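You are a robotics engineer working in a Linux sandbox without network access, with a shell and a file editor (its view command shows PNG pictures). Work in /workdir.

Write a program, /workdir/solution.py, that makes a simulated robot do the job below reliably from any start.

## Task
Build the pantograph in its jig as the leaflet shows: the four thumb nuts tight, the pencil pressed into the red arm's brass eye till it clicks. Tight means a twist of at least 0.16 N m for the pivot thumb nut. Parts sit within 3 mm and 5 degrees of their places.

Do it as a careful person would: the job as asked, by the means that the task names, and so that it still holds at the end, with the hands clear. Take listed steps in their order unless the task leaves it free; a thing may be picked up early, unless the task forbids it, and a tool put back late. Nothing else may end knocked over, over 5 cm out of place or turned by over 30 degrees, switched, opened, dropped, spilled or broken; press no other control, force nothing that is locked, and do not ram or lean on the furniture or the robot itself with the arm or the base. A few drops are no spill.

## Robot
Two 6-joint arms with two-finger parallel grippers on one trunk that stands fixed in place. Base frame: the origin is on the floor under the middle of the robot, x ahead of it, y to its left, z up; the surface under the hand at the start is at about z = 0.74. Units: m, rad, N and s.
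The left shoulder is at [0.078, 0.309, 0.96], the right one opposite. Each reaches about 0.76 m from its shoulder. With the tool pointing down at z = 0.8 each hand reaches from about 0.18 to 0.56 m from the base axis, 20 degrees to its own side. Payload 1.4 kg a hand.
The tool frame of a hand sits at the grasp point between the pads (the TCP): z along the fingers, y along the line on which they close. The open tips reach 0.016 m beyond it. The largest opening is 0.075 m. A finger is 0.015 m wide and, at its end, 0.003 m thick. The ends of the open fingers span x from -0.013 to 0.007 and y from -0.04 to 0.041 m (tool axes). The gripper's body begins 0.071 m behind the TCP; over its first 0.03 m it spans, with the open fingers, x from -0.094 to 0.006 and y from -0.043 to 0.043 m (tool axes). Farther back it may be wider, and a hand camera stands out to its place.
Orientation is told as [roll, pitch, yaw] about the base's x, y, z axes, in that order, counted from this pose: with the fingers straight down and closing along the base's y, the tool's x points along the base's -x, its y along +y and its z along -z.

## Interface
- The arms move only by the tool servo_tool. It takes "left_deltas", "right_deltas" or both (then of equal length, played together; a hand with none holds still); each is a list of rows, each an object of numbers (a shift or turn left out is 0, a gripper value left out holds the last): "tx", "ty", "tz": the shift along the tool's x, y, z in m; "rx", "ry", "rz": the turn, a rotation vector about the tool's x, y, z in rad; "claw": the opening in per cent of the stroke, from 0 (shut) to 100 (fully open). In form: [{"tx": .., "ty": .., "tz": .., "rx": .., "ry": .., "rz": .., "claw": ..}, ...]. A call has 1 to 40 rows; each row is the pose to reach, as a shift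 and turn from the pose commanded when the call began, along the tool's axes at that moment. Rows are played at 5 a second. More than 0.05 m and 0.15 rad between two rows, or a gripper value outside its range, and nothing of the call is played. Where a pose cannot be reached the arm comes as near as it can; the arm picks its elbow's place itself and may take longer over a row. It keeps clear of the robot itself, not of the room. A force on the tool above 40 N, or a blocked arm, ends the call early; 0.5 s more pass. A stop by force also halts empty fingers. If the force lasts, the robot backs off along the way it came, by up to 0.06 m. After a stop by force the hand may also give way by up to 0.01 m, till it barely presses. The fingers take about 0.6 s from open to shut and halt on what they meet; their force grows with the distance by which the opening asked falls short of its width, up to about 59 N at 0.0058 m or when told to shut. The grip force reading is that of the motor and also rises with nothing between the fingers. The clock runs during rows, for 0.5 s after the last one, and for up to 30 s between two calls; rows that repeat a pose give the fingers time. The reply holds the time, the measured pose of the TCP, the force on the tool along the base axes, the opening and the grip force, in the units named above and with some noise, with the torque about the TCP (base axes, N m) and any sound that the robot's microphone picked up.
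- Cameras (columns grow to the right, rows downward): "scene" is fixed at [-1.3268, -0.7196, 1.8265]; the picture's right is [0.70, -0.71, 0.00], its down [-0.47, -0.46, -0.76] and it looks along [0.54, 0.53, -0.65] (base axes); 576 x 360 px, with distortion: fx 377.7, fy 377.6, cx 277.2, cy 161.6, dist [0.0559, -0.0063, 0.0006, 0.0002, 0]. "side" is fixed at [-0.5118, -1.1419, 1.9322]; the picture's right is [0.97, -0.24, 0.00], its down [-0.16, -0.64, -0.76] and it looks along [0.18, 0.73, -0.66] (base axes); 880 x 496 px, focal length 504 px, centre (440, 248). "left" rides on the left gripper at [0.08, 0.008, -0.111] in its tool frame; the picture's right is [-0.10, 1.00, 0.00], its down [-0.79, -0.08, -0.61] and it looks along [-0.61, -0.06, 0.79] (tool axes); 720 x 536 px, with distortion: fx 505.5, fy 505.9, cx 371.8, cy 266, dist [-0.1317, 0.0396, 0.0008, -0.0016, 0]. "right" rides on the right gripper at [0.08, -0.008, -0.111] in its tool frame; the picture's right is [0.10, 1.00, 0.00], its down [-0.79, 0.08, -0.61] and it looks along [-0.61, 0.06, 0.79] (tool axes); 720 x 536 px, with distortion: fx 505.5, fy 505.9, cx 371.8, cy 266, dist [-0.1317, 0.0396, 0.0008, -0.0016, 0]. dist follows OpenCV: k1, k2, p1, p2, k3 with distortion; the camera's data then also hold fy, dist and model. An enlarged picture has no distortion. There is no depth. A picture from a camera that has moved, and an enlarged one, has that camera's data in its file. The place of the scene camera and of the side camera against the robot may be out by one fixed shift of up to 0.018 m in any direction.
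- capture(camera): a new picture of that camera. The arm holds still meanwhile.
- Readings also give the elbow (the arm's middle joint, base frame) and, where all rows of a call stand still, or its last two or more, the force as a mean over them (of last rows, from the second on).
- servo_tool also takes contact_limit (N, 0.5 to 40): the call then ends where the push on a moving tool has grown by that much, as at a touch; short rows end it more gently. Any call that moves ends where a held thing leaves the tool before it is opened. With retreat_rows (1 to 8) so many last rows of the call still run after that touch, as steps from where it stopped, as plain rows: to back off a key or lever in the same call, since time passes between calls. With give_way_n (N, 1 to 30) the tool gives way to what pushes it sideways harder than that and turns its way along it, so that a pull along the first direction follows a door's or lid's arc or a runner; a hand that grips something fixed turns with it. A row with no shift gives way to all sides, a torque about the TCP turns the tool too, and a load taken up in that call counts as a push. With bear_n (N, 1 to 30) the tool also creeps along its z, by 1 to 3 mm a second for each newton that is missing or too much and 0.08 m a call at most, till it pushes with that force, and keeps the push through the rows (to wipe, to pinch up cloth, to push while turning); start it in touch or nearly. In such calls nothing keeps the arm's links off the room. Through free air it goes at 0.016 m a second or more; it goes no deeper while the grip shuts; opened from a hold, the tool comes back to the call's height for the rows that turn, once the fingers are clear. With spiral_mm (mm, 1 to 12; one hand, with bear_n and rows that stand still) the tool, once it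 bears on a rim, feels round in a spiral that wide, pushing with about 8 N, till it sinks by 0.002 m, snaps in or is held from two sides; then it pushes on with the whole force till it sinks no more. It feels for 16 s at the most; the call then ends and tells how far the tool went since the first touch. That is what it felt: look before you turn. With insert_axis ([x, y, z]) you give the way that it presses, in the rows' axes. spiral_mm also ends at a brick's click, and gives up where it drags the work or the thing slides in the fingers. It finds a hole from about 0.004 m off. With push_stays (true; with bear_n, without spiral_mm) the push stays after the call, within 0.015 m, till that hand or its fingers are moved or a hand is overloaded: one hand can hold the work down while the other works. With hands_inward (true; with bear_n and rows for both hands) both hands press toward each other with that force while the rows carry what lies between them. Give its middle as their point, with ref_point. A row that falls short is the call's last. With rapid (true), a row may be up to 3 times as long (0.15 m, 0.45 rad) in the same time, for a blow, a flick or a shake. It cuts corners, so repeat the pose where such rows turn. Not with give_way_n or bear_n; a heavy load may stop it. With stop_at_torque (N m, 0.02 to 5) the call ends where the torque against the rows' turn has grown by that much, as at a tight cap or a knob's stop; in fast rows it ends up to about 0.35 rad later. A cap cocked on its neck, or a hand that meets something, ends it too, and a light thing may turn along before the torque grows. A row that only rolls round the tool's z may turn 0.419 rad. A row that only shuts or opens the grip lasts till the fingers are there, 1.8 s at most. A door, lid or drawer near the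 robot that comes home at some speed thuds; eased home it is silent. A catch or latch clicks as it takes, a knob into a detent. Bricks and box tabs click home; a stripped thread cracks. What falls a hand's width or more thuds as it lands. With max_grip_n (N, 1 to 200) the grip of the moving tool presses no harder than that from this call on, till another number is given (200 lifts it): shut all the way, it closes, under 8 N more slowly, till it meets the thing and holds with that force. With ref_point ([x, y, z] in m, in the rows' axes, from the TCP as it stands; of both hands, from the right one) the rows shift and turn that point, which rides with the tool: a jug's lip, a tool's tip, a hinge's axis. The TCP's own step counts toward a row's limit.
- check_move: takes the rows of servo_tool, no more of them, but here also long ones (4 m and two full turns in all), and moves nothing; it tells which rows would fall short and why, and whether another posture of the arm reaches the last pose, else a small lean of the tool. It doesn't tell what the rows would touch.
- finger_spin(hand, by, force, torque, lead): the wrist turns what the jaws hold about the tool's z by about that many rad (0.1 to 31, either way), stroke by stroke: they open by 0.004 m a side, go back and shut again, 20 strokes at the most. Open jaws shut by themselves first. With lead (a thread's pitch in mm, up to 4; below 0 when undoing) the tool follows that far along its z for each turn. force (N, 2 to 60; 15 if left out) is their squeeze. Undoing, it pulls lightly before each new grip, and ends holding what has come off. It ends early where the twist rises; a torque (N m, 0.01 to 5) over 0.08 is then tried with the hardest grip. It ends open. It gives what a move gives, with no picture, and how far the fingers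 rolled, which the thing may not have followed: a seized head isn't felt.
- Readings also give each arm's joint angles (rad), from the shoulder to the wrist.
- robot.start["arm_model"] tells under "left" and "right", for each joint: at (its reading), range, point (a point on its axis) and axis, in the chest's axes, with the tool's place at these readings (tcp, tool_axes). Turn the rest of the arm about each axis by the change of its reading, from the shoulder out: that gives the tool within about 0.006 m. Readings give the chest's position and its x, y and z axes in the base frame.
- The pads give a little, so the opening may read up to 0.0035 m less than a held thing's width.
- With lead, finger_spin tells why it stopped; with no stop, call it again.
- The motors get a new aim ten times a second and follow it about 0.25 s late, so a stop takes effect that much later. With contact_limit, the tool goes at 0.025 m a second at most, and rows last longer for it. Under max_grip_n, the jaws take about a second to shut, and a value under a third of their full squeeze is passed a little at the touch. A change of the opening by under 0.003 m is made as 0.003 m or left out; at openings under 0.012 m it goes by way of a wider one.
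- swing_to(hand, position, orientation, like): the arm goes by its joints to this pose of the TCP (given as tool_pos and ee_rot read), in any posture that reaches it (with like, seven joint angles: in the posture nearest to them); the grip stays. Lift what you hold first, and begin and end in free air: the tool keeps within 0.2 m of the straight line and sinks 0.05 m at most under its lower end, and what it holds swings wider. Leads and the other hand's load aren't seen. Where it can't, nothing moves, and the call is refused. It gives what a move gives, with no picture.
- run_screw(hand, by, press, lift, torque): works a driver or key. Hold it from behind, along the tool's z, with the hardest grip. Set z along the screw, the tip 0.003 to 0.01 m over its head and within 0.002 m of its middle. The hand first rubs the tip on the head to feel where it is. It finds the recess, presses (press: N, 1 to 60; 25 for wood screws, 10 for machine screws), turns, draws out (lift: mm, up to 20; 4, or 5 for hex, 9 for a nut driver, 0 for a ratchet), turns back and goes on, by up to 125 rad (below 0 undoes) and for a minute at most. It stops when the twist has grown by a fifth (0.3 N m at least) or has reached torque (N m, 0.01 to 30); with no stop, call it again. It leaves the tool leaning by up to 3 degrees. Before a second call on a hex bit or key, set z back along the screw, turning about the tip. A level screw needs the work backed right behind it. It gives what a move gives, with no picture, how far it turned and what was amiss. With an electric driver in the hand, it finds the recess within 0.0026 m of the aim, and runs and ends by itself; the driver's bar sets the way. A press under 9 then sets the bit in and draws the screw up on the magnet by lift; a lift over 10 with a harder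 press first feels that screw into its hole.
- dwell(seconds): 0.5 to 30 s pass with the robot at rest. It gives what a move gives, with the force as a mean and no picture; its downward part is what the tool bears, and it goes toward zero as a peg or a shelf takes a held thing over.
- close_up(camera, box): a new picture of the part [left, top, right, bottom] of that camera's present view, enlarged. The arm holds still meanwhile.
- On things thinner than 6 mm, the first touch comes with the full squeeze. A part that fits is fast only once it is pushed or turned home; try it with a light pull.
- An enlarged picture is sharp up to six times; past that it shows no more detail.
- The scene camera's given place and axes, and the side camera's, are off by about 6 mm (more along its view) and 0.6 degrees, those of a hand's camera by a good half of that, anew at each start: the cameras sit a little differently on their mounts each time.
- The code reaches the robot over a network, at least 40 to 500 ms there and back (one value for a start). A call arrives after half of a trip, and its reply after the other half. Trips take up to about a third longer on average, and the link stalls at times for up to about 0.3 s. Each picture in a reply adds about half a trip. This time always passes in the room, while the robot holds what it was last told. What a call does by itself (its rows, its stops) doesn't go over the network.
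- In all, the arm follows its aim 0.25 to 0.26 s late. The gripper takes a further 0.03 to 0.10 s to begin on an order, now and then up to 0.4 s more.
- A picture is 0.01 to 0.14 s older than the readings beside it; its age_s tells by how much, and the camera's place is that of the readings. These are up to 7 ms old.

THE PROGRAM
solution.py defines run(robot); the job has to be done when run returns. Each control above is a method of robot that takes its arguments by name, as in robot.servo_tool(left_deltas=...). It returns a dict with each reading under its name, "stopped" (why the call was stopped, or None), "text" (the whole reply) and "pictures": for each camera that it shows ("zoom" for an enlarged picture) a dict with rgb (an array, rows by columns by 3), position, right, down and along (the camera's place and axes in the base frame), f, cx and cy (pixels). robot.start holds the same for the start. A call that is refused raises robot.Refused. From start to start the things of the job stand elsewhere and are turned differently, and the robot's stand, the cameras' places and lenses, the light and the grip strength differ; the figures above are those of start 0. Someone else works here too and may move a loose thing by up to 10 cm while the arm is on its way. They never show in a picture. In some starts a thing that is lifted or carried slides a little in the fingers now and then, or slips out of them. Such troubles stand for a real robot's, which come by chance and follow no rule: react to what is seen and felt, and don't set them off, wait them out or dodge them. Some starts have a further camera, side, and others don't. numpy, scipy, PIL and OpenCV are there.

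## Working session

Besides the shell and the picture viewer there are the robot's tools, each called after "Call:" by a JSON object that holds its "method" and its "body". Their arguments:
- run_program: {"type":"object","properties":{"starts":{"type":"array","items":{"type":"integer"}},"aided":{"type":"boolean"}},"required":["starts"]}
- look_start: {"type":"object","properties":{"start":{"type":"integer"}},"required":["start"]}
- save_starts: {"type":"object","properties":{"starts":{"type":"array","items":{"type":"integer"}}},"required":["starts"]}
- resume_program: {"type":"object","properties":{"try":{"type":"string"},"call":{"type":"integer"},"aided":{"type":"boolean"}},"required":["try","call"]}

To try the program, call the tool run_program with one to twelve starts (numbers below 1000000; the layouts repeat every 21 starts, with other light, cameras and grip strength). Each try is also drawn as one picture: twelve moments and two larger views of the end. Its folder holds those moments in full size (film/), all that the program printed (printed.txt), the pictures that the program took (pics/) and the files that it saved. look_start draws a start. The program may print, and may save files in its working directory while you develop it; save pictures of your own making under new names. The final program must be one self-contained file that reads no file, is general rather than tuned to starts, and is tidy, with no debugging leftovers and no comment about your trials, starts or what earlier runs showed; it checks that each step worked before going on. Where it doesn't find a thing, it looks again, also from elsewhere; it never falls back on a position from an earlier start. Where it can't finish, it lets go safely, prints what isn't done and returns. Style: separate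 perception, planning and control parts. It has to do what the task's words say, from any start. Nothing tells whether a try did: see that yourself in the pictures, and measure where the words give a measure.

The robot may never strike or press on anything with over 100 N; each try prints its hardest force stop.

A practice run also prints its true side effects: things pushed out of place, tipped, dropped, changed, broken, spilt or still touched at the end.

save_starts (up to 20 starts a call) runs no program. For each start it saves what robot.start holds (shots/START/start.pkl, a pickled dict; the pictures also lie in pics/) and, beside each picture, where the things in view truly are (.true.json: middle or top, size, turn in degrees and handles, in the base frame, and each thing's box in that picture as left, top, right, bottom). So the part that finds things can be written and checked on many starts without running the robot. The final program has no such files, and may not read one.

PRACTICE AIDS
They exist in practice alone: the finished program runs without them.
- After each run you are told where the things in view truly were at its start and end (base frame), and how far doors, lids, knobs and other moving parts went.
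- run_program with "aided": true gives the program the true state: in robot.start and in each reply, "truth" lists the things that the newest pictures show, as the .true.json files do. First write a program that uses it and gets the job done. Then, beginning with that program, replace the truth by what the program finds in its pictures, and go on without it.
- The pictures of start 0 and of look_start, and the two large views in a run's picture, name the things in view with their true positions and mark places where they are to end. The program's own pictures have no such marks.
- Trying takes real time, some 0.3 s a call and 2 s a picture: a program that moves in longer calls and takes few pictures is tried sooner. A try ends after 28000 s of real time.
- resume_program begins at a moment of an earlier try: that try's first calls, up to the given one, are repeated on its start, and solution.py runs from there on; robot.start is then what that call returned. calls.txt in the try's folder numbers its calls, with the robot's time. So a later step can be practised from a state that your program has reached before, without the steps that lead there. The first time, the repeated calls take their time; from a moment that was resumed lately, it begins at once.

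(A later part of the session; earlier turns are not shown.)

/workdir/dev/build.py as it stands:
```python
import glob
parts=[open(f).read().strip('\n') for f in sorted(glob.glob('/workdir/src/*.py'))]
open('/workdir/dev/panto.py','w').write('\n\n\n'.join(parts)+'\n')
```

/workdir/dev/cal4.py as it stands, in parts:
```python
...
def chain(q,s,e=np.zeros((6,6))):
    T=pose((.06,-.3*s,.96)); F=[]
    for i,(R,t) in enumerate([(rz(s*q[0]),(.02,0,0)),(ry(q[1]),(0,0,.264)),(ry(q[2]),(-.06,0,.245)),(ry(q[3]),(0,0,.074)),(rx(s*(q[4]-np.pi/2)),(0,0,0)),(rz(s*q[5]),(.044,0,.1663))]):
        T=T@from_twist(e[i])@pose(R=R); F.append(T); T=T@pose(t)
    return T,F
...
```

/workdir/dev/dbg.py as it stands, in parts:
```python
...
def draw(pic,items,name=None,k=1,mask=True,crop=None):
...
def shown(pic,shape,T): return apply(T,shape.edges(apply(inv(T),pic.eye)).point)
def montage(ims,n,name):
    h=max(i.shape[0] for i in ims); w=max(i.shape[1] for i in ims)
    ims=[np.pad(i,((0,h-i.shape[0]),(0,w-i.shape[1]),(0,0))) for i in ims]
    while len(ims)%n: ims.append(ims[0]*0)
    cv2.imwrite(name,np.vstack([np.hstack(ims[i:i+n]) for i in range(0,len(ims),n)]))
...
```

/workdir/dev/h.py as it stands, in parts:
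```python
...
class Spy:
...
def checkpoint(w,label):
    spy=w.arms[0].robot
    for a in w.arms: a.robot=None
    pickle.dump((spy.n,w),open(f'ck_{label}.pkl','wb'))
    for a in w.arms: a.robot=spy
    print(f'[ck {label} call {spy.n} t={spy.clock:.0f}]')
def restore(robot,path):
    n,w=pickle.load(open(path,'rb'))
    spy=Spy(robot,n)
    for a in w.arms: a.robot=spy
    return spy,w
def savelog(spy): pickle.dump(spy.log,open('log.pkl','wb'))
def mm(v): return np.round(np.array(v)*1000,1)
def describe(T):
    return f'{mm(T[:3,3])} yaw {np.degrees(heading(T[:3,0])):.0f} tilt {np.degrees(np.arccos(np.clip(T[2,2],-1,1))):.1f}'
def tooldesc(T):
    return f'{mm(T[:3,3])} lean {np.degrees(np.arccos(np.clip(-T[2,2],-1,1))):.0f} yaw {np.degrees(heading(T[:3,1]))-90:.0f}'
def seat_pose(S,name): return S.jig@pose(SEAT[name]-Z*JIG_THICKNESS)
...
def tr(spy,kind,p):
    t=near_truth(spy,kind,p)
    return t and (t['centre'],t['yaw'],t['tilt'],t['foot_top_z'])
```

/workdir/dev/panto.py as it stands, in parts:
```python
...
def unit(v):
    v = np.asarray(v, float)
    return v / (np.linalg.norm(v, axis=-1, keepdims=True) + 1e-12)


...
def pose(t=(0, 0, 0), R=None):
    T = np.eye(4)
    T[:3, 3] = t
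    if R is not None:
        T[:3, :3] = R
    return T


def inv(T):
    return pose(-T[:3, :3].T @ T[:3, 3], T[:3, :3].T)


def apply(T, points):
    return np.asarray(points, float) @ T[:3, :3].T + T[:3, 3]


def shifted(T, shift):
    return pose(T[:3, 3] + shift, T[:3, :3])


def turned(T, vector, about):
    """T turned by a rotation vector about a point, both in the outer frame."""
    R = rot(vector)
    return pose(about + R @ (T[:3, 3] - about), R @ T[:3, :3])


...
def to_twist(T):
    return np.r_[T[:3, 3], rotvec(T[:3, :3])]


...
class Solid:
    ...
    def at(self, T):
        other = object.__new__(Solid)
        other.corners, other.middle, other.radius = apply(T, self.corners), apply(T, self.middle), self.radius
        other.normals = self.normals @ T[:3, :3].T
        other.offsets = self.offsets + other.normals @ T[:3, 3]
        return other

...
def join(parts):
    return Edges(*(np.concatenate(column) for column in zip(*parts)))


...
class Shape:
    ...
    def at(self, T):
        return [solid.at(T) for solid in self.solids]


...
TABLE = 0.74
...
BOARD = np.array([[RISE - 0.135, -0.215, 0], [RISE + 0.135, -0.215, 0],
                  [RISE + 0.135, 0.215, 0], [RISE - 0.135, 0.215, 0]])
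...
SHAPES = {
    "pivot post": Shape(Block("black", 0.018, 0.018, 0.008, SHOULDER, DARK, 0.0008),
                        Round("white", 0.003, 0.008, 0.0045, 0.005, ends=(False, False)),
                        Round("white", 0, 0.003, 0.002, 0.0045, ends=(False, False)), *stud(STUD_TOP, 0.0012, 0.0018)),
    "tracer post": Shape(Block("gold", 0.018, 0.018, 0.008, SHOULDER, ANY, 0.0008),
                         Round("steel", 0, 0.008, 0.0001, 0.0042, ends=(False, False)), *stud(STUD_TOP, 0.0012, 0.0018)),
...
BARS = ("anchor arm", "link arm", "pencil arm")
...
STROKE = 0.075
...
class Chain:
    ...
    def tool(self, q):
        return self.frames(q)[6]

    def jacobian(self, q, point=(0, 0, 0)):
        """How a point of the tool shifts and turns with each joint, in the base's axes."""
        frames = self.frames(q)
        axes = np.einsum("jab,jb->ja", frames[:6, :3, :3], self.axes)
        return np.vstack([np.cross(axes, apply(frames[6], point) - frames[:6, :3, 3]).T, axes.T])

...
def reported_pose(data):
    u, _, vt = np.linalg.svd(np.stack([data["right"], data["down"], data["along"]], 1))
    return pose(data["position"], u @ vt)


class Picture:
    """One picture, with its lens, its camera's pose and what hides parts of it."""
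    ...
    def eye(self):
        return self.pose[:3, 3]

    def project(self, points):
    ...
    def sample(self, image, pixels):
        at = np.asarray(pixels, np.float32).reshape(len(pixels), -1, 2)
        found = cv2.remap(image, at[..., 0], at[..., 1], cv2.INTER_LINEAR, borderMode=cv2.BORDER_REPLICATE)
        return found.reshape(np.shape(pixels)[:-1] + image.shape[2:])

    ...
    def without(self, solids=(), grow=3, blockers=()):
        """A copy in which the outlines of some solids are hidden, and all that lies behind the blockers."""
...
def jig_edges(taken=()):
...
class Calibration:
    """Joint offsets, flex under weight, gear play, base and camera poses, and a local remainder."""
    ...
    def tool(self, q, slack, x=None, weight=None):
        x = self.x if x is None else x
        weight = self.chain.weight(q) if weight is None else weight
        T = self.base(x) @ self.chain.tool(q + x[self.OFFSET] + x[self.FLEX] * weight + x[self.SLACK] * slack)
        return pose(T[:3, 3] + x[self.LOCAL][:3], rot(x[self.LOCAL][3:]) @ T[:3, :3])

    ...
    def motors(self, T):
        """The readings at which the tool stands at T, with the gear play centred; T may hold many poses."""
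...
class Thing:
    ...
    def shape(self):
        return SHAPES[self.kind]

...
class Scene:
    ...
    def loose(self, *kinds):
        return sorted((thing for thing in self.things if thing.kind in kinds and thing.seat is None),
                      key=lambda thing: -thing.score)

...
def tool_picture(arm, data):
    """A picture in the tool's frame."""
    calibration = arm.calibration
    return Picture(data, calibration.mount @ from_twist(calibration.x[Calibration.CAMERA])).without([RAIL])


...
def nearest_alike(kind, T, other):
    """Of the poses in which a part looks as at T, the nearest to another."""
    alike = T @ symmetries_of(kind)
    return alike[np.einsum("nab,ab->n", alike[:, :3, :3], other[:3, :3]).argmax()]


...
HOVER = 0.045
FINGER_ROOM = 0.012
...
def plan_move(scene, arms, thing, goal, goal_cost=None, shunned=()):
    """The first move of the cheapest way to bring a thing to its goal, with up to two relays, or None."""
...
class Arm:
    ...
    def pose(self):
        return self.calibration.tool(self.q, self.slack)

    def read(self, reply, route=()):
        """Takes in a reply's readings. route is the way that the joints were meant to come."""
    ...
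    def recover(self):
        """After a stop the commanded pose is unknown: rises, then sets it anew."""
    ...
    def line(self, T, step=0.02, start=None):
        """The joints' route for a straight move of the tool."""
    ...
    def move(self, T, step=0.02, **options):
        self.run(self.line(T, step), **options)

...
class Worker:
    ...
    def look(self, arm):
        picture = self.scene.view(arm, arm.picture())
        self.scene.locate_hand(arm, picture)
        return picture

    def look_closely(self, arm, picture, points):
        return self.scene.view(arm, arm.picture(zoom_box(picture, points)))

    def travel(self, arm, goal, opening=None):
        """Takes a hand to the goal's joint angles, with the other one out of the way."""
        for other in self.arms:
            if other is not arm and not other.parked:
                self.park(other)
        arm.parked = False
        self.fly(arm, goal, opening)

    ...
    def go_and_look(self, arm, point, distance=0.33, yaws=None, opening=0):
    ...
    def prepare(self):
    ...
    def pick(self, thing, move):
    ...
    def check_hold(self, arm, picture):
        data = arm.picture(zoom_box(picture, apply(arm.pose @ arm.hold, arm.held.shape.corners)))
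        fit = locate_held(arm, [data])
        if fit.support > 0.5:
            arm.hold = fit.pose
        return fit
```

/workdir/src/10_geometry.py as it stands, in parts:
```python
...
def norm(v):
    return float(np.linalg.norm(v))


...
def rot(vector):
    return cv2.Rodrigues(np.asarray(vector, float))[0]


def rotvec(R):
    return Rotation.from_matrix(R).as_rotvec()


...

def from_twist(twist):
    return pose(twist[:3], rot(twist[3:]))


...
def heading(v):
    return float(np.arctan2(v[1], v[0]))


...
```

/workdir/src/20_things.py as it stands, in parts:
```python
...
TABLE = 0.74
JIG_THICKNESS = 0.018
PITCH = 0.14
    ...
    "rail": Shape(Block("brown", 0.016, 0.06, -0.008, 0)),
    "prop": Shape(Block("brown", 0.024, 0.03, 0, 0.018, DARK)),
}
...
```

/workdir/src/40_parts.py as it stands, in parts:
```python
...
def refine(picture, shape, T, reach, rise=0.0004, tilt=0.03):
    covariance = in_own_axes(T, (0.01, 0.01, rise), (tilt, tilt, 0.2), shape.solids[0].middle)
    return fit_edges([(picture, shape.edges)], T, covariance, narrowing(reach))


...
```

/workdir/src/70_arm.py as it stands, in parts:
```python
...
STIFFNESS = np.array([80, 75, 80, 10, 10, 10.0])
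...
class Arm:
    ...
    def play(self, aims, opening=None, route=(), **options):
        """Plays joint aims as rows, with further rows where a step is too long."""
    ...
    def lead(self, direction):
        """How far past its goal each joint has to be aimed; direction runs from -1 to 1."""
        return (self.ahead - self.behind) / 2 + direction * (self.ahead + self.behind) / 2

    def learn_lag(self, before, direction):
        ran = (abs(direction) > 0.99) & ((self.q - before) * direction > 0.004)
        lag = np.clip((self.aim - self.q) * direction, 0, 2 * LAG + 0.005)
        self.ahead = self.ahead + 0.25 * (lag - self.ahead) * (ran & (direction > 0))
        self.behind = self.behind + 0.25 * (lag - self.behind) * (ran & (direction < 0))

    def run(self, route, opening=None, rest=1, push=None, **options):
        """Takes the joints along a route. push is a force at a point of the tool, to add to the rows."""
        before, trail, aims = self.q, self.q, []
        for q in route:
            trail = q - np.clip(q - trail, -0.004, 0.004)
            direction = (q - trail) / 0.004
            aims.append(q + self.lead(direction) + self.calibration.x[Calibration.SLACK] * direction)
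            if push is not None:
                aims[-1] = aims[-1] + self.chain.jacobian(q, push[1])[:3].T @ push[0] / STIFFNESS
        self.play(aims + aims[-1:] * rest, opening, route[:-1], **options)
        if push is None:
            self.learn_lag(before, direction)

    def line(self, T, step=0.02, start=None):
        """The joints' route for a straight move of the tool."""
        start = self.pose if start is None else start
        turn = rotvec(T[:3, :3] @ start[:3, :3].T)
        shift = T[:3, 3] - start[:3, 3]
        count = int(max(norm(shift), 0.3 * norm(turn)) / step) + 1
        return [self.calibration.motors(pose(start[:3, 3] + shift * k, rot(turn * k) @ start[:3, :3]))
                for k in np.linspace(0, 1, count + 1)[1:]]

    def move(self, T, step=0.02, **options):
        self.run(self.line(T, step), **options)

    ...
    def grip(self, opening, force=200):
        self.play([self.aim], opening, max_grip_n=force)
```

Call:
{"method": "resume_program", "body": {"try": "runs/012_start1", "call": 52, "aided": true}}

```text
start 1: the program ran to its end; ended at 98 s after 24 calls; force stops 0; side effects: pg post1 is still touched; picture: runs/013_start1/film.png
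truly, at the start (base frame, m): pivot post middle [0.662, -0.073, 0.767], turned -110.0 degrees; tracer post middle [0.331, -0.348, 0.749], turned 130.0 degrees; pivot post middle [0.404, -0.282, 0.767], turned -15.0 degrees; pivot post middle [0.644, -0.43, 0.767], turned -164.0 degrees; anchor block middle [0.619, -0.208, 0.763], turned -94.0 degrees; anchor arm middle [0.414, 0.329, 0.759], turned 166.0 degrees; link arm middle [0.424, 0.368, 0.759], turned 166.0 degrees; pencil arm middle [0.433, 0.407, 0.759], turned 166.0 degrees; link arm middle [0.442, 0.446, 0.759], turned 166.0 degrees; pivot thumb nut middle [0.371, -0.326, 0.747], turned 71.0 degrees; pivot thumb nut middle [0.301, -0.415, 0.747], turned -74.0 degrees; pivot thumb nut middle [0.51, -0.214, 0.747], turned 128.0 degrees; pivot thumb nut middle [0.734, -0.313, 0.747], turned -58.0 degrees; pantograph pencil middle [0.457, -0.427, 0.783], turned -82.0 degrees; arm rest middle [0.428, 0.388, 0.748], turned -104.0 degrees; post holder middle [0.515, -0.305, 0.749], turned -90.0 degrees
truly, at the end (base frame, m): pivot post middle [0.662, -0.073, 0.767], turned -110.0 degrees; tracer post middle [0.331, -0.348, 0.749], turned 130.0 degrees; pivot post middle [0.445, -0.062, 0.779], turned 0.0 degrees; pivot post middle [0.644, -0.43, 0.767], turned -164.0 degrees; anchor block middle [0.619, -0.208, 0.763], turned -94.0 degrees; anchor arm middle [0.414, 0.329, 0.759], turned 166.0 degrees; link arm middle [0.424, 0.368, 0.759], turned 166.0 degrees; pencil arm middle [0.433, 0.407, 0.759], turned 166.0 degrees; link arm middle [0.442, 0.446, 0.759], turned 166.0 degrees; pivot thumb nut middle [0.371, -0.326, 0.747], turned 71.0 degrees; pivot thumb nut middle [0.301, -0.415, 0.747], turned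 -74.0 degrees; pivot thumb nut middle [0.51, -0.214, 0.747], turned 128.0 degrees; pivot thumb nut middle [0.734, -0.313, 0.747], turned -58.0 degrees; pantograph pencil middle [0.457, -0.427, 0.783], turned -82.0 degrees; post holder middle [0.515, -0.305, 0.749], turned -90.0 degrees; side upright middle [0.46, 0.635, 0.845], turned -90.0 degrees
side rel [38.1  0.2 34.8  3.8 -7.  -1.1] F [-4.5 -3.5 -1.1] ([0.448, -0.022, 0.806], 0.0, 1, [0.779, 0.833])
touch rel [34.3  5.8 15.9 24.2 13.4 -0.7] F [-0.7 -2.   7.3] ([0.443, -0.026, 0.787], 0.0, 1, [0.76, 0.814])
touch rel [35.3  4.3 15.9 21.5 11.5 -1.2] F [-3.4 -3.   5.3] ([0.444, -0.025, 0.787], 0.0, 1, [0.76, 0.814])
over rel [-2.  -0.3 16.   0.5  1.7 -1.8] F [-0.2 -0.5  1. ] ([0.448, -0.062, 0.787], 0.0, 1, [0.76, 0.814])
False
over rel [-0.1  0.6 18.7  4.5 -9.  -5.2] F [-0.2 -0.1 -0.1] ([0.447, -0.06, 0.79], 0.0, 1, [0.763, 0.817])
down rel [-1.5  3.1  7.9 17.3  3.  -2.3] F [ 0.5  0.  11.6] ([0.445, -0.062, 0.779], 0.0, 0, [0.752, 0.806])
```

View /workdir/runs/013_start1/dbg.png

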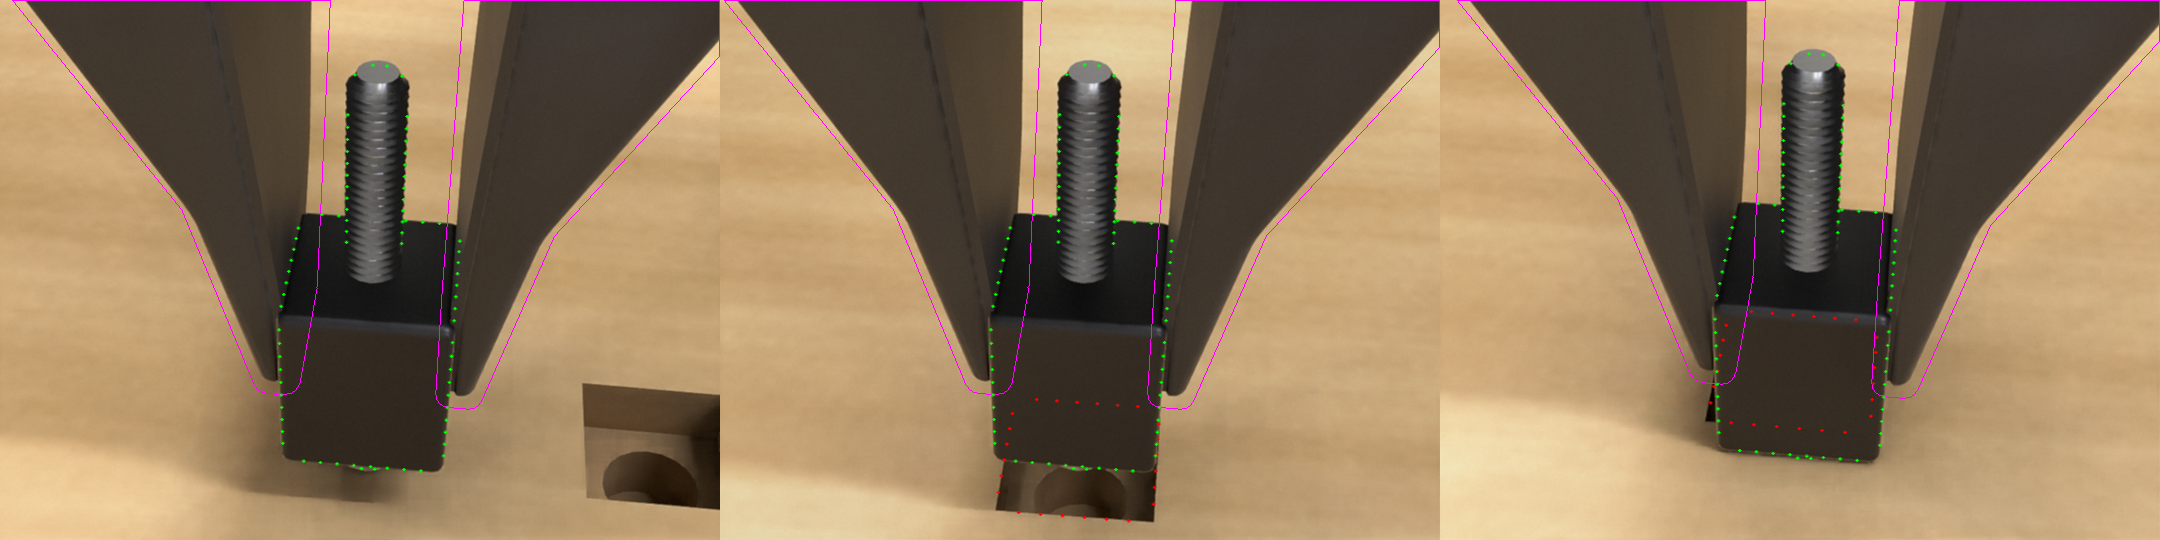

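```bash
cd /workdir; sed -i 's/^JIG_THICKNESS = 0.018/JIG_THICKNESS = 0.02/; s/"prop": Shape(Block("brown", 0.024, 0.03, 0, 0.018, DARK))/"prop": Shape(Block("brown", 0.024, 0.03, 0, 0.016, DARK))/' src/20_things.py; python dev/build.py
cat >> dev/h.py <<'E'
def extra(r):
    return ' | '.join(l for l in r['text'].split('\n') if not any(l.startswith(k) for k in('left_','right_','chest','clock','right joints','left joints')))
E
cat > solution.py <<'E'
exec(open('/workdir/dev/h.py').read())
def run(robot):
    spy,w=restore(robot,'/workdir/runs/012_start1/ck_hover.pkl'); S=w.scene
    try:
        arm=w.arms[0]; t=arm.held; foot=arm.hold[:3,3]
        seat=nearest_alike(t.kind,seat_pose(S,'right'),t.pose)
        def rel(): return mm(to_twist(inv(seat)@arm.pose@arm.hold))
        def out():
            arm.move(shifted(arm.pose,Z*0.02),0.005)
        rng=np.random.default_rng(0)
        for k in range(4):
            off=np.r_[rng.normal(0,0.001,2),0]
            up=shifted(seat,Z*0.014+off)@inv(arm.hold)
            arm.move(shifted(up,Z*0.012)); arm.move(up,0.004); a=rel(); t0=spy.clock
            down=-arm.chain.tool(arm.aim)[2,:3]
            r=spy.servo_tool(right_deltas=[{}]*3,bear_n=10,spiral_mm=4,insert_axis=down.tolist()); arm.read(r)
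            print('spiral',a,'->',rel(),arm.force,round(spy.clock-t0,1),extra(r))
            arm.recover(); w.look(arm)
        for k in range(6):
            off=np.r_[rng.normal(0,0.001,2),0]
            corner=unit(seat[:3,:3]@(rng.choice([-1,1]),rng.choice([-1,1]),0))
            tilt=np.cross(Z,corner)*0.12
            low=apply(seat,(0,0,0.008))+corner*0.0127
            T=shifted(turned(seat,tilt,low),Z*0.012-corner*0.0025+off)
            arm.move(shifted(T,Z*0.014)@inv(arm.hold)); arm.move(shifted(T,Z*0.003)@inv(arm.hold),0.004); a=rel(); t0=spy.clock
            arm.move(shifted(T,-Z*0.005)@inv(arm.hold),0.003); b=rel(); fb=arm.force
            point=apply(arm.hold,(0,0,0.008))
            T2=shifted(T,-Z*0.006+corner*0.004)
            arm.move(T2@inv(arm.hold),0.003,push=(corner*2.5-Z*1,point)); c=rel(); fc=arm.force
            arm.run(arm.line(seat@inv(arm.hold),0.006),push=(corner*2-Z*3,point)); d=rel()
            print('corner',mm(seat[:3,:3].T@corner)[:2]>0,a,b,fb,'\n   ',c,fc,d,arm.force,round(spy.clock-t0,1))
            out(); w.look(arm)
    except Exception:
        traceback.print_exc(file=sys.stdout)
    savelog(spy)
E
```

```text
(no output)
```

Call:
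{"method": "resume_program", "body": {"try": "runs/012_start1", "call": 52}}

```text
start 1: the program ran to its end; ended at 229 s after 66 calls; force stops 0; side effects: pg post1 is still touched; picture: runs/014_start1/film.png
truly, at the start (base frame, m): pivot post middle [0.662, -0.073, 0.767], turned -110.0 degrees; tracer post middle [0.331, -0.348, 0.749], turned 130.0 degrees; pivot post middle [0.404, -0.282, 0.767], turned -15.0 degrees; pivot post middle [0.644, -0.43, 0.767], turned -164.0 degrees; anchor block middle [0.619, -0.208, 0.763], turned -94.0 degrees; anchor arm middle [0.414, 0.329, 0.759], turned 166.0 degrees; link arm middle [0.424, 0.368, 0.759], turned 166.0 degrees; pencil arm middle [0.433, 0.407, 0.759], turned 166.0 degrees; link arm middle [0.442, 0.446, 0.759], turned 166.0 degrees; pivot thumb nut middle [0.371, -0.326, 0.747], turned 71.0 degrees; pivot thumb nut middle [0.301, -0.415, 0.747], turned -74.0 degrees; pivot thumb nut middle [0.51, -0.214, 0.747], turned 128.0 degrees; pivot thumb nut middle [0.734, -0.313, 0.747], turned -58.0 degrees; pantograph pencil middle [0.457, -0.427, 0.783], turned -82.0 degrees; arm rest middle [0.428, 0.388, 0.748], turned -104.0 degrees; post holder middle [0.515, -0.305, 0.749], turned -90.0 degrees
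truly, at the end (base frame, m): pivot post middle [0.662, -0.073, 0.767], turned -110.0 degrees; tracer post middle [0.331, -0.348, 0.749], turned 130.0 degrees; pivot post middle [0.449, -0.06, 0.79], turned 0.0 degrees; pivot post middle [0.644, -0.43, 0.767], turned -164.0 degrees; anchor block middle [0.619, -0.208, 0.763], turned -94.0 degrees; anchor arm middle [0.414, 0.329, 0.759], turned 166.0 degrees; link arm middle [0.424, 0.368, 0.759], turned 166.0 degrees; pencil arm middle [0.433, 0.407, 0.759], turned 166.0 degrees; link arm middle [0.442, 0.446, 0.759], turned 166.0 degrees; pivot thumb nut middle [0.371, -0.326, 0.747], turned 71.0 degrees; pivot thumb nut middle [0.301, -0.415, 0.747], turned -74.0 degrees; pivot thumb nut middle [0.51, -0.214, 0.747], turned 128.0 degrees; pivot thumb nut middle [0.734, -0.313, 0.747], turned -58.0 degrees; pantograph pencil middle [0.457, -0.427, 0.783], turned -82.0 degrees; post holder middle [0.515, -0.305, 0.749], turned -90.0 degrees; side upright middle [0.46, 0.635, 0.845], turned -90.0 degrees
spiral [ -0.   -3.   17.  -10.   -8.8  -0.7] -> [ -0.6  -5.1   8.3 -48.4 -20.   -6.3] [-1.1 -0.6  8.8] 18.0 the right tool went since the first touch: [0.0003, 0.0006, -0.0004]
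spiral [-0.3 -1.6 14.2 -1.5 -0.2 -1.4] -> [ 0.6 -1.5  1.9  1.2 11.5 -2.6] [-1.9 -1.2  8.8] 18.2 the right tool went since the first touch: [0.0001, 0.0002, 0.0001]
spiral [ 1.2 -1.5 15.7 -6.1  0.6  1.3] -> [ 1.5 -0.4  2.   1.2 13.8 -4.5] [-1.5 -1.9  8.8] 18.2 the right tool went since the first touch: [0.0001, 0.0002, 0.0001]
spiral [ 1.4 -1.2 15.5 -6.1  0.  -0.1] -> [  4.4  -0.4   8.7 -42.4 -41.   -5.1] [-0.5 -0.7  8.8] 17.8 the right tool went since the first touch: [-0.0004, 0.0001, -0.0002]
corner [False  True] [  2.3  -1.7  16.8 -84.  -82.4  -0.7] [  2.9  -3.1  10.6 -87.7 -84.   -1.1] [0.7 0.2 4. ] 
    [ -2.   -1.9  10.7 -98.1 -86.9  -2.6] [4.6 4.1 1.3] [-1.7 -0.5  1.8  2.1 -1.3 -2.3] [-2.4 -1.3  4. ] 5.0
corner [ True False] [-3.8 -1.4 17.7 74.1 75.2 -2.6] [-4.3 -0.   9.1 73.5 75.  -2.2] [-0.9 -1.4  4.2] 
    [ 2.2 -2.8  9.9 75.9 75.   4.6] [-7.1 -4.7  1.8] [ 1.  -2.2  1.8 -8.5 -1.7 -1.2] [2.4 1.8 2.5] 4.8
corner [False  True] [  1.6  -0.5  14.9 -79.  -79.7  -1.6] [  1.2   0.1  11.1 -81.9 -80.7  -1.5] [0.  0.  5.3] 
    [ -2.4   2.8  10.8 -89.7 -82.9  -1.2] [4.2 3.7 0.6] [-2.6  4.1  8.5 20.   7.5  0.8] [-2.6 -1.6  8.4] 4.7
corner [False False] [  3.2   3.   14.3  87.1 -84.5  -2.3] [  2.7   2.3   9.5  83.2 -85.   -3. ] [0.1 0.3 4. ] 
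    [ -1.4  -2.8   9.4  75.9 -81.7   0. ] [-6.1 -0.9  2.1] [-1.8 -3.2  1.8 -7.8 -3.7 -6. ] [2.5 3.9 2.6] 4.3
corner [False  True] [  3.7  -0.1  14.7 -81.9 -81.8   2.5] [  5.   -3.3  10.2 -90.2 -85.9   1.4] [-0.7  0.2  2.7] 
    [ -0.3  -0.6  10.2 -93.6 -83.5  -2.4] [6.  3.4 0.4] [ 0.2  0.9  1.2  7.6  0.9 -1.2] [-2.1 -1.2  5.1] 4.9
corner [ True False] [-0.5 -1.  16.6 77.6 80.4 -5.8] [-1.3 -0.4  8.6 80.7 82.3 -3.8] [0.7 1.1 0.8] 
    [ 1.3 -1.2  7.4 90.  85.2 -1.7] [-7.1 -5.8  0.2] [ 0.9 -2.2  1.8 -6.8 -1.8 -5.4] [2.6 2.5 2.2] 4.5
```

```bash
cd /workdir; python - <<'E'
import re
s=open('src/70_arm.py').read()
a=s.index('    def run(self, route'); b=s.index('    def line(self')
s=s[:a]+'''    def run(self, route, opening=None, rest=1, forces=None, point=(0, 0, 0), **options):
        """Takes the joints along a route. forces, one for each step, are to act at a point of the tool."""
        before, trail, aims = self.q, self.q, []
        for k, q in enumerate(route):
            trail = q - np.clip(q - trail, -0.004, 0.004)
            direction = (q - trail) / 0.004
            aims.append(q + self.lead(direction) + self.calibration.x[Calibration.SLACK] * direction)
            if forces is not None:
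                aims[-1] = aims[-1] + self.chain.jacobian(q, point)[:3].T @ forces[k] / STIFFNESS
        self.play(aims + aims[-1:] * rest, opening, route[:-1], **options)
        if forces is None:
            self.learn_lag(before, direction)

    def work(self, stages, point, rest=1):
        """Moves the held thing through stages: its pose, the force on it by then, and the number of rows."""
        start, before, route, forces = self.pose @ self.hold, np.zeros(3), [], []
        for T, force, count in stages:
            for k in np.linspace(0, 1, count + 1)[1:]:
                route.append(self.calibration.motors(between(start, T, k) @ inv(self.hold)))
                forces.append(before + (force - before) * k)
            start, before = T, force
        self.run(route, rest=rest, forces=forces, point=apply(self.hold, point))

'''+s[b:]
a=s.index('    def line(self'); b=s.index('    def move(self')
s=s[:a]+'''    def line(self, T, step=0.02):
        """The joints' route for a straight move of the tool."""
        start, miss = self.pose, self.miss(T)
        count = int(max(norm(miss[:3]), 0.3 * norm(miss[3:])) / step) + 1
        return [self.calibration.motors(between(start, T, k)) for k in np.linspace(0, 1, count + 1)[1:]]

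'''+s[b:]
open('src/70_arm.py','w').write(s)
s=open('src/10_geometry.py').read()
s=s.replace('''def from_twist(''','''def between(start, end, share):
    turn = rotvec(end[:3, :3] @ start[:3, :3].T)
    return pose(start[:3, 3] + (end - start)[:3, 3] * share, rot(turn * share) @ start[:3, :3])


def from_twist(''')
open('src/10_geometry.py','w').write(s)
E
cat > src/85_skills.py <<'E'
class Fitter(Worker):
    def carry(self, arm, goal, height):
        self.travel(arm, arm.calibration.motors(shifted(goal, Z * height) @ inv(arm.hold)))
        return self.check_hold(arm, self.look(arm))

    def let_go(self, arm):
        thing, arm.held = arm.held, None
        thing.pose = arm.pose @ arm.hold
        arm.grip(arm.grasp.width + FINGER_ROOM)
        arm.move(shifted(arm.pose, Z * HOVER), 0.012)

    def plug(self, arm, seat, signs):
        """Dips one corner of a square peg into its socket, pushes it into the socket's corner, and rights it."""
        block = arm.held.shape.pieces[0]
        low = block.centre + block.half * (*signs, -1)
        toward = unit(seat[:3, :3] @ (*signs, 0))
        depth = self.scene.jig[2, 3] - apply(seat, low)[2]
        tilted = turned(seat, np.cross(Z, toward) * 0.12, apply(seat, low))
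        over = shifted(tilted, Z * depth - toward * 0.004)
        arm.move(shifted(over, Z * 0.016) @ inv(arm.hold))
        dipped = shifted(over, -Z * 0.005)
        arm.work([(shifted(over, Z * 0.004), 0 * Z, 3), (dipped, 0 * Z, 4), (dipped, -Z * 2, 1), (dipped, toward * 4 - Z * 3, 4),
                  (shifted(seat, Z * 0.002), toward * 2 - Z * 3, 7), (seat, -Z * 5, 3)], low)
        return (arm.pose @ arm.hold)[2, 3] - seat[2, 3]
E
python dev/build.py
cat > solution.py <<'E'
exec(open('/workdir/dev/h.py').read())
def run(robot):
    spy=Spy(robot); w=Fitter(spy); S=w.scene; views=[]
    try:
        w.prepare(); checkpoint(w,'prep')
        for t in S.things:
            if t.kind not in BARS: t.pose=shifted(t.pose,Z*(TABLE-apply(t.pose,t.shape.corners)[:,2].min()))
        for kind,name in (('pivot post','far'),('pivot post','left'),('pivot post','right'),('anchor block','anchor'),('tracer post','tracer')):
            t=S.loose(kind)[0]
            m=plan_move(S,w.arms,t,seat_pose(S,name)); arm=m.arm
            print(kind,name,arm.name,m.final,m.grasp.width,tooldesc(t.pose@m.grasp.tool),'->',tooldesc(m.goal@m.grasp.tool))
            if not m.final: continue
            w.pick(t,m); print(' seen',describe(t.pose),arm.opening)
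            fit=w.carry(arm,m.goal,0.04)
            print(' held',round(fit.support,2),fit.count,mm(to_twist(arm.hold@m.grasp.tool)))
            tp=tool_picture(arm,arm.last_picture); draw(tp,[(shown(tp,t.shape,arm.hold),(0,0,255))],f'held_{name}.png')
            hs=[]
            for k,signs in enumerate(((1,1),(-1,1),(1,-1),(-1,-1))):
                if k: arm.move(shifted(arm.pose,Z*0.02),0.006)
                hs.append(w.plug(arm,m.goal,signs))
            print(' plug',mm(hs),mm(to_twist(inv(m.goal)@arm.pose@arm.hold)))
            w.let_go(arm); t.seat=name
            for d in (0,1):
                p=w.look(arm) if d==0 else w.go_and_look(arm,t.middle,0.22,[heading(t.middle-arm.chain.shoulder)+0.7],STROKE)
                if p is None: continue
                z=w.look_closely(arm,p,apply(t.pose,t.shape.corners)); views.append((kind,name,m.goal,S.jig,p,z))
            print(' ',tr(spy,kind,t.middle))
            checkpoint(w,name)
    except Exception:
        traceback.print_exc(file=sys.stdout)
    for v in views: v[4].smooth=v[5].smooth=None
    pickle.dump(views,open('views.pkl','wb'))
    savelog(spy)
E
```

```text
(no output)
```

Call:
{"method": "run_program", "body": {"starts": [1], "aided": true}}

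```text
start 1: the program ran to its end; ended at 117 s after 62 calls; force stops 0; side effects: none; picture: runs/015_start1/film.png
truly, at the start (base frame, m): pivot post middle [0.662, -0.073, 0.767], turned -110.0 degrees; tracer post middle [0.331, -0.348, 0.749], turned 130.0 degrees; pivot post middle [0.404, -0.282, 0.767], turned -15.0 degrees; pivot post middle [0.644, -0.43, 0.767], turned -164.0 degrees; anchor block middle [0.619, -0.208, 0.763], turned -94.0 degrees; anchor arm middle [0.414, 0.329, 0.759], turned 166.0 degrees; link arm middle [0.424, 0.368, 0.759], turned 166.0 degrees; pencil arm middle [0.433, 0.407, 0.759], turned 166.0 degrees; link arm middle [0.442, 0.446, 0.759], turned 166.0 degrees; pivot thumb nut middle [0.371, -0.326, 0.747], turned 71.0 degrees; pivot thumb nut middle [0.301, -0.415, 0.747], turned -74.0 degrees; pivot thumb nut middle [0.51, -0.214, 0.747], turned 128.0 degrees; pivot thumb nut middle [0.734, -0.313, 0.747], turned -58.0 degrees; pantograph pencil middle [0.457, -0.427, 0.783], turned -82.0 degrees; arm rest middle [0.428, 0.388, 0.748], turned -104.0 degrees; post holder middle [0.515, -0.305, 0.749], turned -90.0 degrees
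truly, at the end (base frame, m): pivot post middle [0.662, -0.073, 0.767], turned -110.0 degrees; tracer post middle [0.331, -0.348, 0.749], turned 130.0 degrees; pivot post middle [0.557, 0.03, 0.771], turned 0.0 degrees; pivot post middle [0.644, -0.43, 0.767], turned -164.0 degrees; anchor block middle [0.619, -0.208, 0.763], turned -94.0 degrees; anchor arm middle [0.414, 0.329, 0.759], turned 166.0 degrees; link arm middle [0.424, 0.368, 0.759], turned 166.0 degrees; pencil arm middle [0.433, 0.407, 0.759], turned 166.0 degrees; link arm middle [0.442, 0.446, 0.759], turned 166.0 degrees; pivot thumb nut middle [0.371, -0.326, 0.747], turned 71.0 degrees; pivot thumb nut middle [0.301, -0.415, 0.747], turned -74.0 degrees; pivot thumb nut middle [0.51, -0.214, 0.747], turned 128.0 degrees; pivot thumb nut middle [0.734, -0.313, 0.747], turned -58.0 degrees; pantograph pencil middle [0.457, -0.427, 0.783], turned -82.0 degrees; leaflet middle [0.801, -0.046, 0.873], turned -94.0 degrees; post holder middle [0.515, -0.305, 0.749], turned -90.0 degrees
[ck prep call 29 t=56]
pivot post far right True 0.006 [ 399.  -295.9  790.6] lean 36 yaw 18 -> [548.9  16.6 790.7] lean 35 yaw 31
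 seen [ 408.  -293.3  736.8] yaw -15 tilt 0.4 0.0042
 held 0.84 56 [-1.3  0.4 -0.6 -7.6 -1.9 -9.6]
 plug [15.6  0.8  0.7  1.1] [-0.2  1.6  1.1  3.1  1.4  1.4]
  ([0.557, 0.03, 0.771], 0.0, 0, [0.744, 0.798])
[ck far call 60 t=113]
pivot post left right True 0.006 [653.3 -83.  790.1] lean 46 yaw 18 -> [441.  104.  790.1] lean 46 yaw 46
Traceback (most recent call last):
  File "solution.py", line 13, in run
    w.pick(t,m); print(' seen',describe(t.pose),arm.opening)
    ~~~~~~^^^^^
  File "/workdir/dev/panto.py", line 1706, in pick
    raise Trouble(f"the {thing.kind} is not where it was")
panto.Trouble: the pivot post is not where it was
```

```bash
cd /workdir; cat > dev/d1.py <<'E'
exec(open('/workdir/dev/h.py').read())
V=pickle.load(open('runs/015_start1/views.pkl','rb'))
ims=[]
for kind,name,goal,jig,p,z in V:
    for x in(p,z): x.smooth=cv2.GaussianBlur(x.rgb.astype(np.float32),(0,0),0.8)
    T=shifted(goal,Z*0.004); sh=SHAPES[kind]
    pts=shown(z,sh,T); pts=pts[pts[:,2]>0.76]
    zz=z.without(blockers=SHAPES['board'].at(jig@pose(BOARD.mean(0))))
    f=refine(zz,sh,T,12,0.004,0.06)
    print(mm(to_twist(inv(T)@f.pose)),f.support,f.count,mm(z.eye-T[:3,3]),z.f)
    ims.append(draw(z,[(pts,(0,0,255)),(apply(jig,jig_edges().point),(255,0,0))],mask=False))
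ims.append(np.pad(cv2.imread('runs/015_start1/held_far.png'),((0,0),(0,0),(0,0))))
ims.append(cv2.imread(sorted(glob.glob('runs/015_start1/pics/*_right.png'))[-1])[::-1,::-1])
montage(ims,2,'m1.png')
E
python dev/d1.py
```

```text
[  0.2   0.8  -1.  -17.8  42.2  29.9] 0.8333333333333334 54 [-113.1  -74.9  131.3] [1324. 1324.]
[ -0.8  -0.7  -0.2 -23.   12.2 -27.7] 0.8928571428571429 56 [ -45.5 -185.4  117.5] [1617.3 1617.3]
```

View /workdir/m1.png

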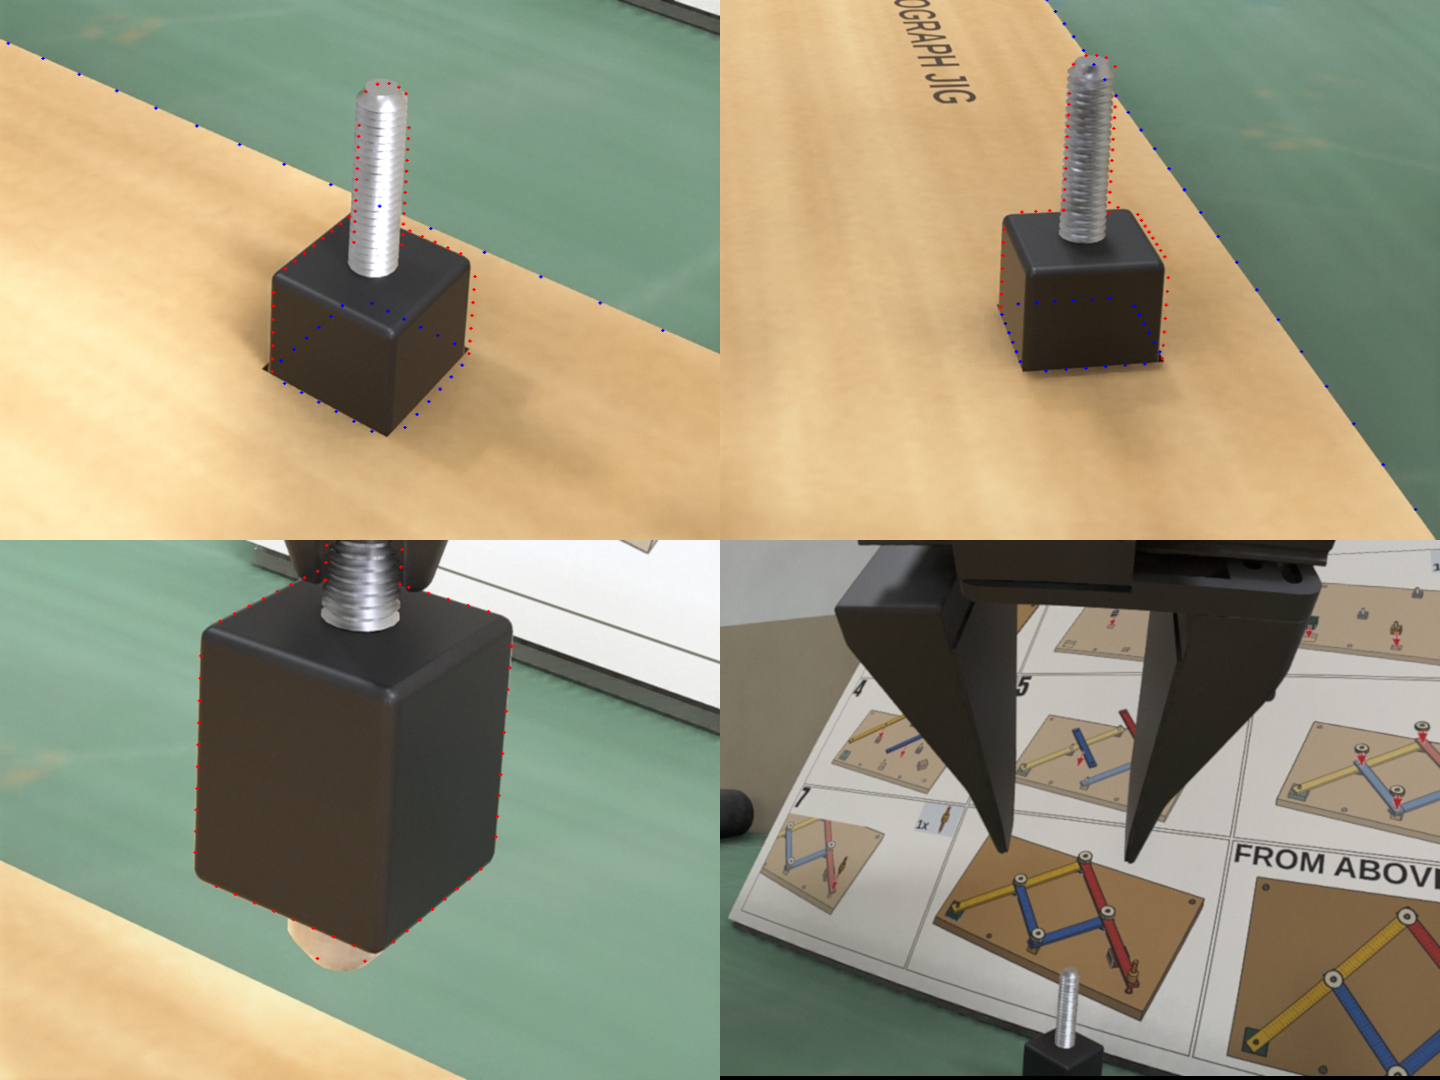

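```bash
cd /workdir; cat > dev/d2.py <<'E'
exec(open('/workdir/dev/h.py').read())
np.set_printoptions(precision=2)
def load(f):
    d=json.load(open(f[:-4]+'.json')); d['rgb']=cv2.imread(f)[...,::-1]; return d
for run in sys.argv[1:]:
  fs=sorted(glob.glob(f'runs/{run}/pics/*.png'))
  for a,b in zip(fs,fs[1:]):
    if 'zoom' in b and 'zoom' not in a and ('right' in a or 'left' in a):
        A,B=load(a),load(b); P,Zm=Picture(A,reported_pose(A)),Picture(B,reported_pose(B))
        uv=np.stack(np.meshgrid(np.arange(Zm.width),np.arange(Zm.height)),-1).reshape(-1,2).astype(float)
        rays=np.c_[(uv-Zm.centre)/Zm.f,np.ones(len(uv))]@Zm.pose[:3,:3].T
        W=P.sample(P.rgb.astype(np.float32),P.project(Zm.eye+rays*0.18).reshape(Zm.height,Zm.width,2))
        k=Zm.f[0]/P.f[0]
        g1=cv2.GaussianBlur(W.mean(2),(0,0),1.0); g2=cv2.GaussianBlur(Zm.rgb.astype(np.float32).mean(2),(0,0),k*0.8)
        M=np.eye(2,3,dtype=np.float32); cc,M=cv2.findTransformECC(g1,g2,M,cv2.MOTION_AFFINE,(3,100,1e-6))
        c=np.array([Zm.width/2,Zm.height/2]); sh=M[:,:2]@c+M[:,2]-c
        print(b[5:8],b[-12:],'k',round(k,2),'shift zoom px',sh,'whole px',sh/k,'scale',(np.diag(M[:,:2])-1)*100,'at',P.project(Zm.eye+rays[len(rays)//2+Zm.width//2]*.18).round(),'moved',mm(Zm.eye-P.eye))
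print({k:v for k,v in B.items() if k!='rgb'}); print({k:v for k,v in A.items() if k!='rgb'})
E
python dev/d2.py 012_start1 013_start1 015_start1
```

```text
012 043_zoom.png k 3.38 shift zoom px [0.84 0.44] whole px [0.25 0.13] scale [-0.15  0.21] at [369. 157.] moved [ 0.2  0.  -0.1]
012 050_zoom.png k 2.7 shift zoom px [ 0.36 -0.99] whole px [ 0.14 -0.37] scale [0.42 0.12] at [375. 257.] moved [-0.3  0.   0.2]
012 065_zoom.png k 2.06 shift zoom px [0.93 0.4 ] whole px [0.45 0.19] scale [0.07 0.06] at [383. 227.] moved [0. 0. 0.]
013 075_zoom.png k 2.66 shift zoom px [0.75 0.96] whole px [0.28 0.36] scale [0.23 0.25] at [377. 262.] moved [0. 0. 0.]
013 091_zoom.png k 2.66 shift zoom px [0.87 1.01] whole px [0.33 0.38] scale [0.24 0.23] at [374. 262.] moved [0.  0.1 0. ]
013 094_zoom.png k 2.66 shift zoom px [1.14 0.62] whole px [0.43 0.23] scale [0.12 0.35] at [375. 258.] moved [0. 0. 0.]
015 041_zoom.png k 2.68 shift zoom px [0.93 0.34] whole px [0.35 0.13] scale [0.14 0.02] at [376.  91.] moved [0.1 0.  0. ]
015 052_zoom.png k 3.73 shift zoom px [0.95 1.34] whole px [0.26 0.36] scale [0.29 0.22] at [375. 158.] moved [0. 0. 0.]
015 072_zoom.png k 2.62 shift zoom px [1.23 2.15] whole px [0.47 0.82] scale [ 0.22 -0.14] at [389.  92.] moved [-0.1  0.   0.1]
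015 076_zoom.png k 3.2 shift zoom px [0.27 0.28] whole px [0.08 0.09] scale [-0.09  0.68] at [375. 200.] moved [0.1 0.  0. ]
{'position': [0.5132, -0.1528, 0.8674], 'right': [-0.975, 0.2182, -0.0413], 'down': [0.0388, 0.3507, 0.9357], 'along': [0.2187, 0.9107, -0.3504], 'f': 1617.3, 'cx': 350.3, 'cy': 480.4, 'age_s': 0.028}
{'position': [0.5131, -0.1528, 0.8674], 'right': [-0.9749, 0.2189, -0.0411], 'down': [0.0393, 0.3508, 0.9356], 'along': [0.2192, 0.9105, -0.3506], 'f': 505.5, 'cx': 371.8, 'cy': 266.0, 'fy': 505.9, 'dist': [-0.1317, 0.0396, 0.0008, -0.0016, 0], 'model': 'radial', 'age_s': 0.041}
```

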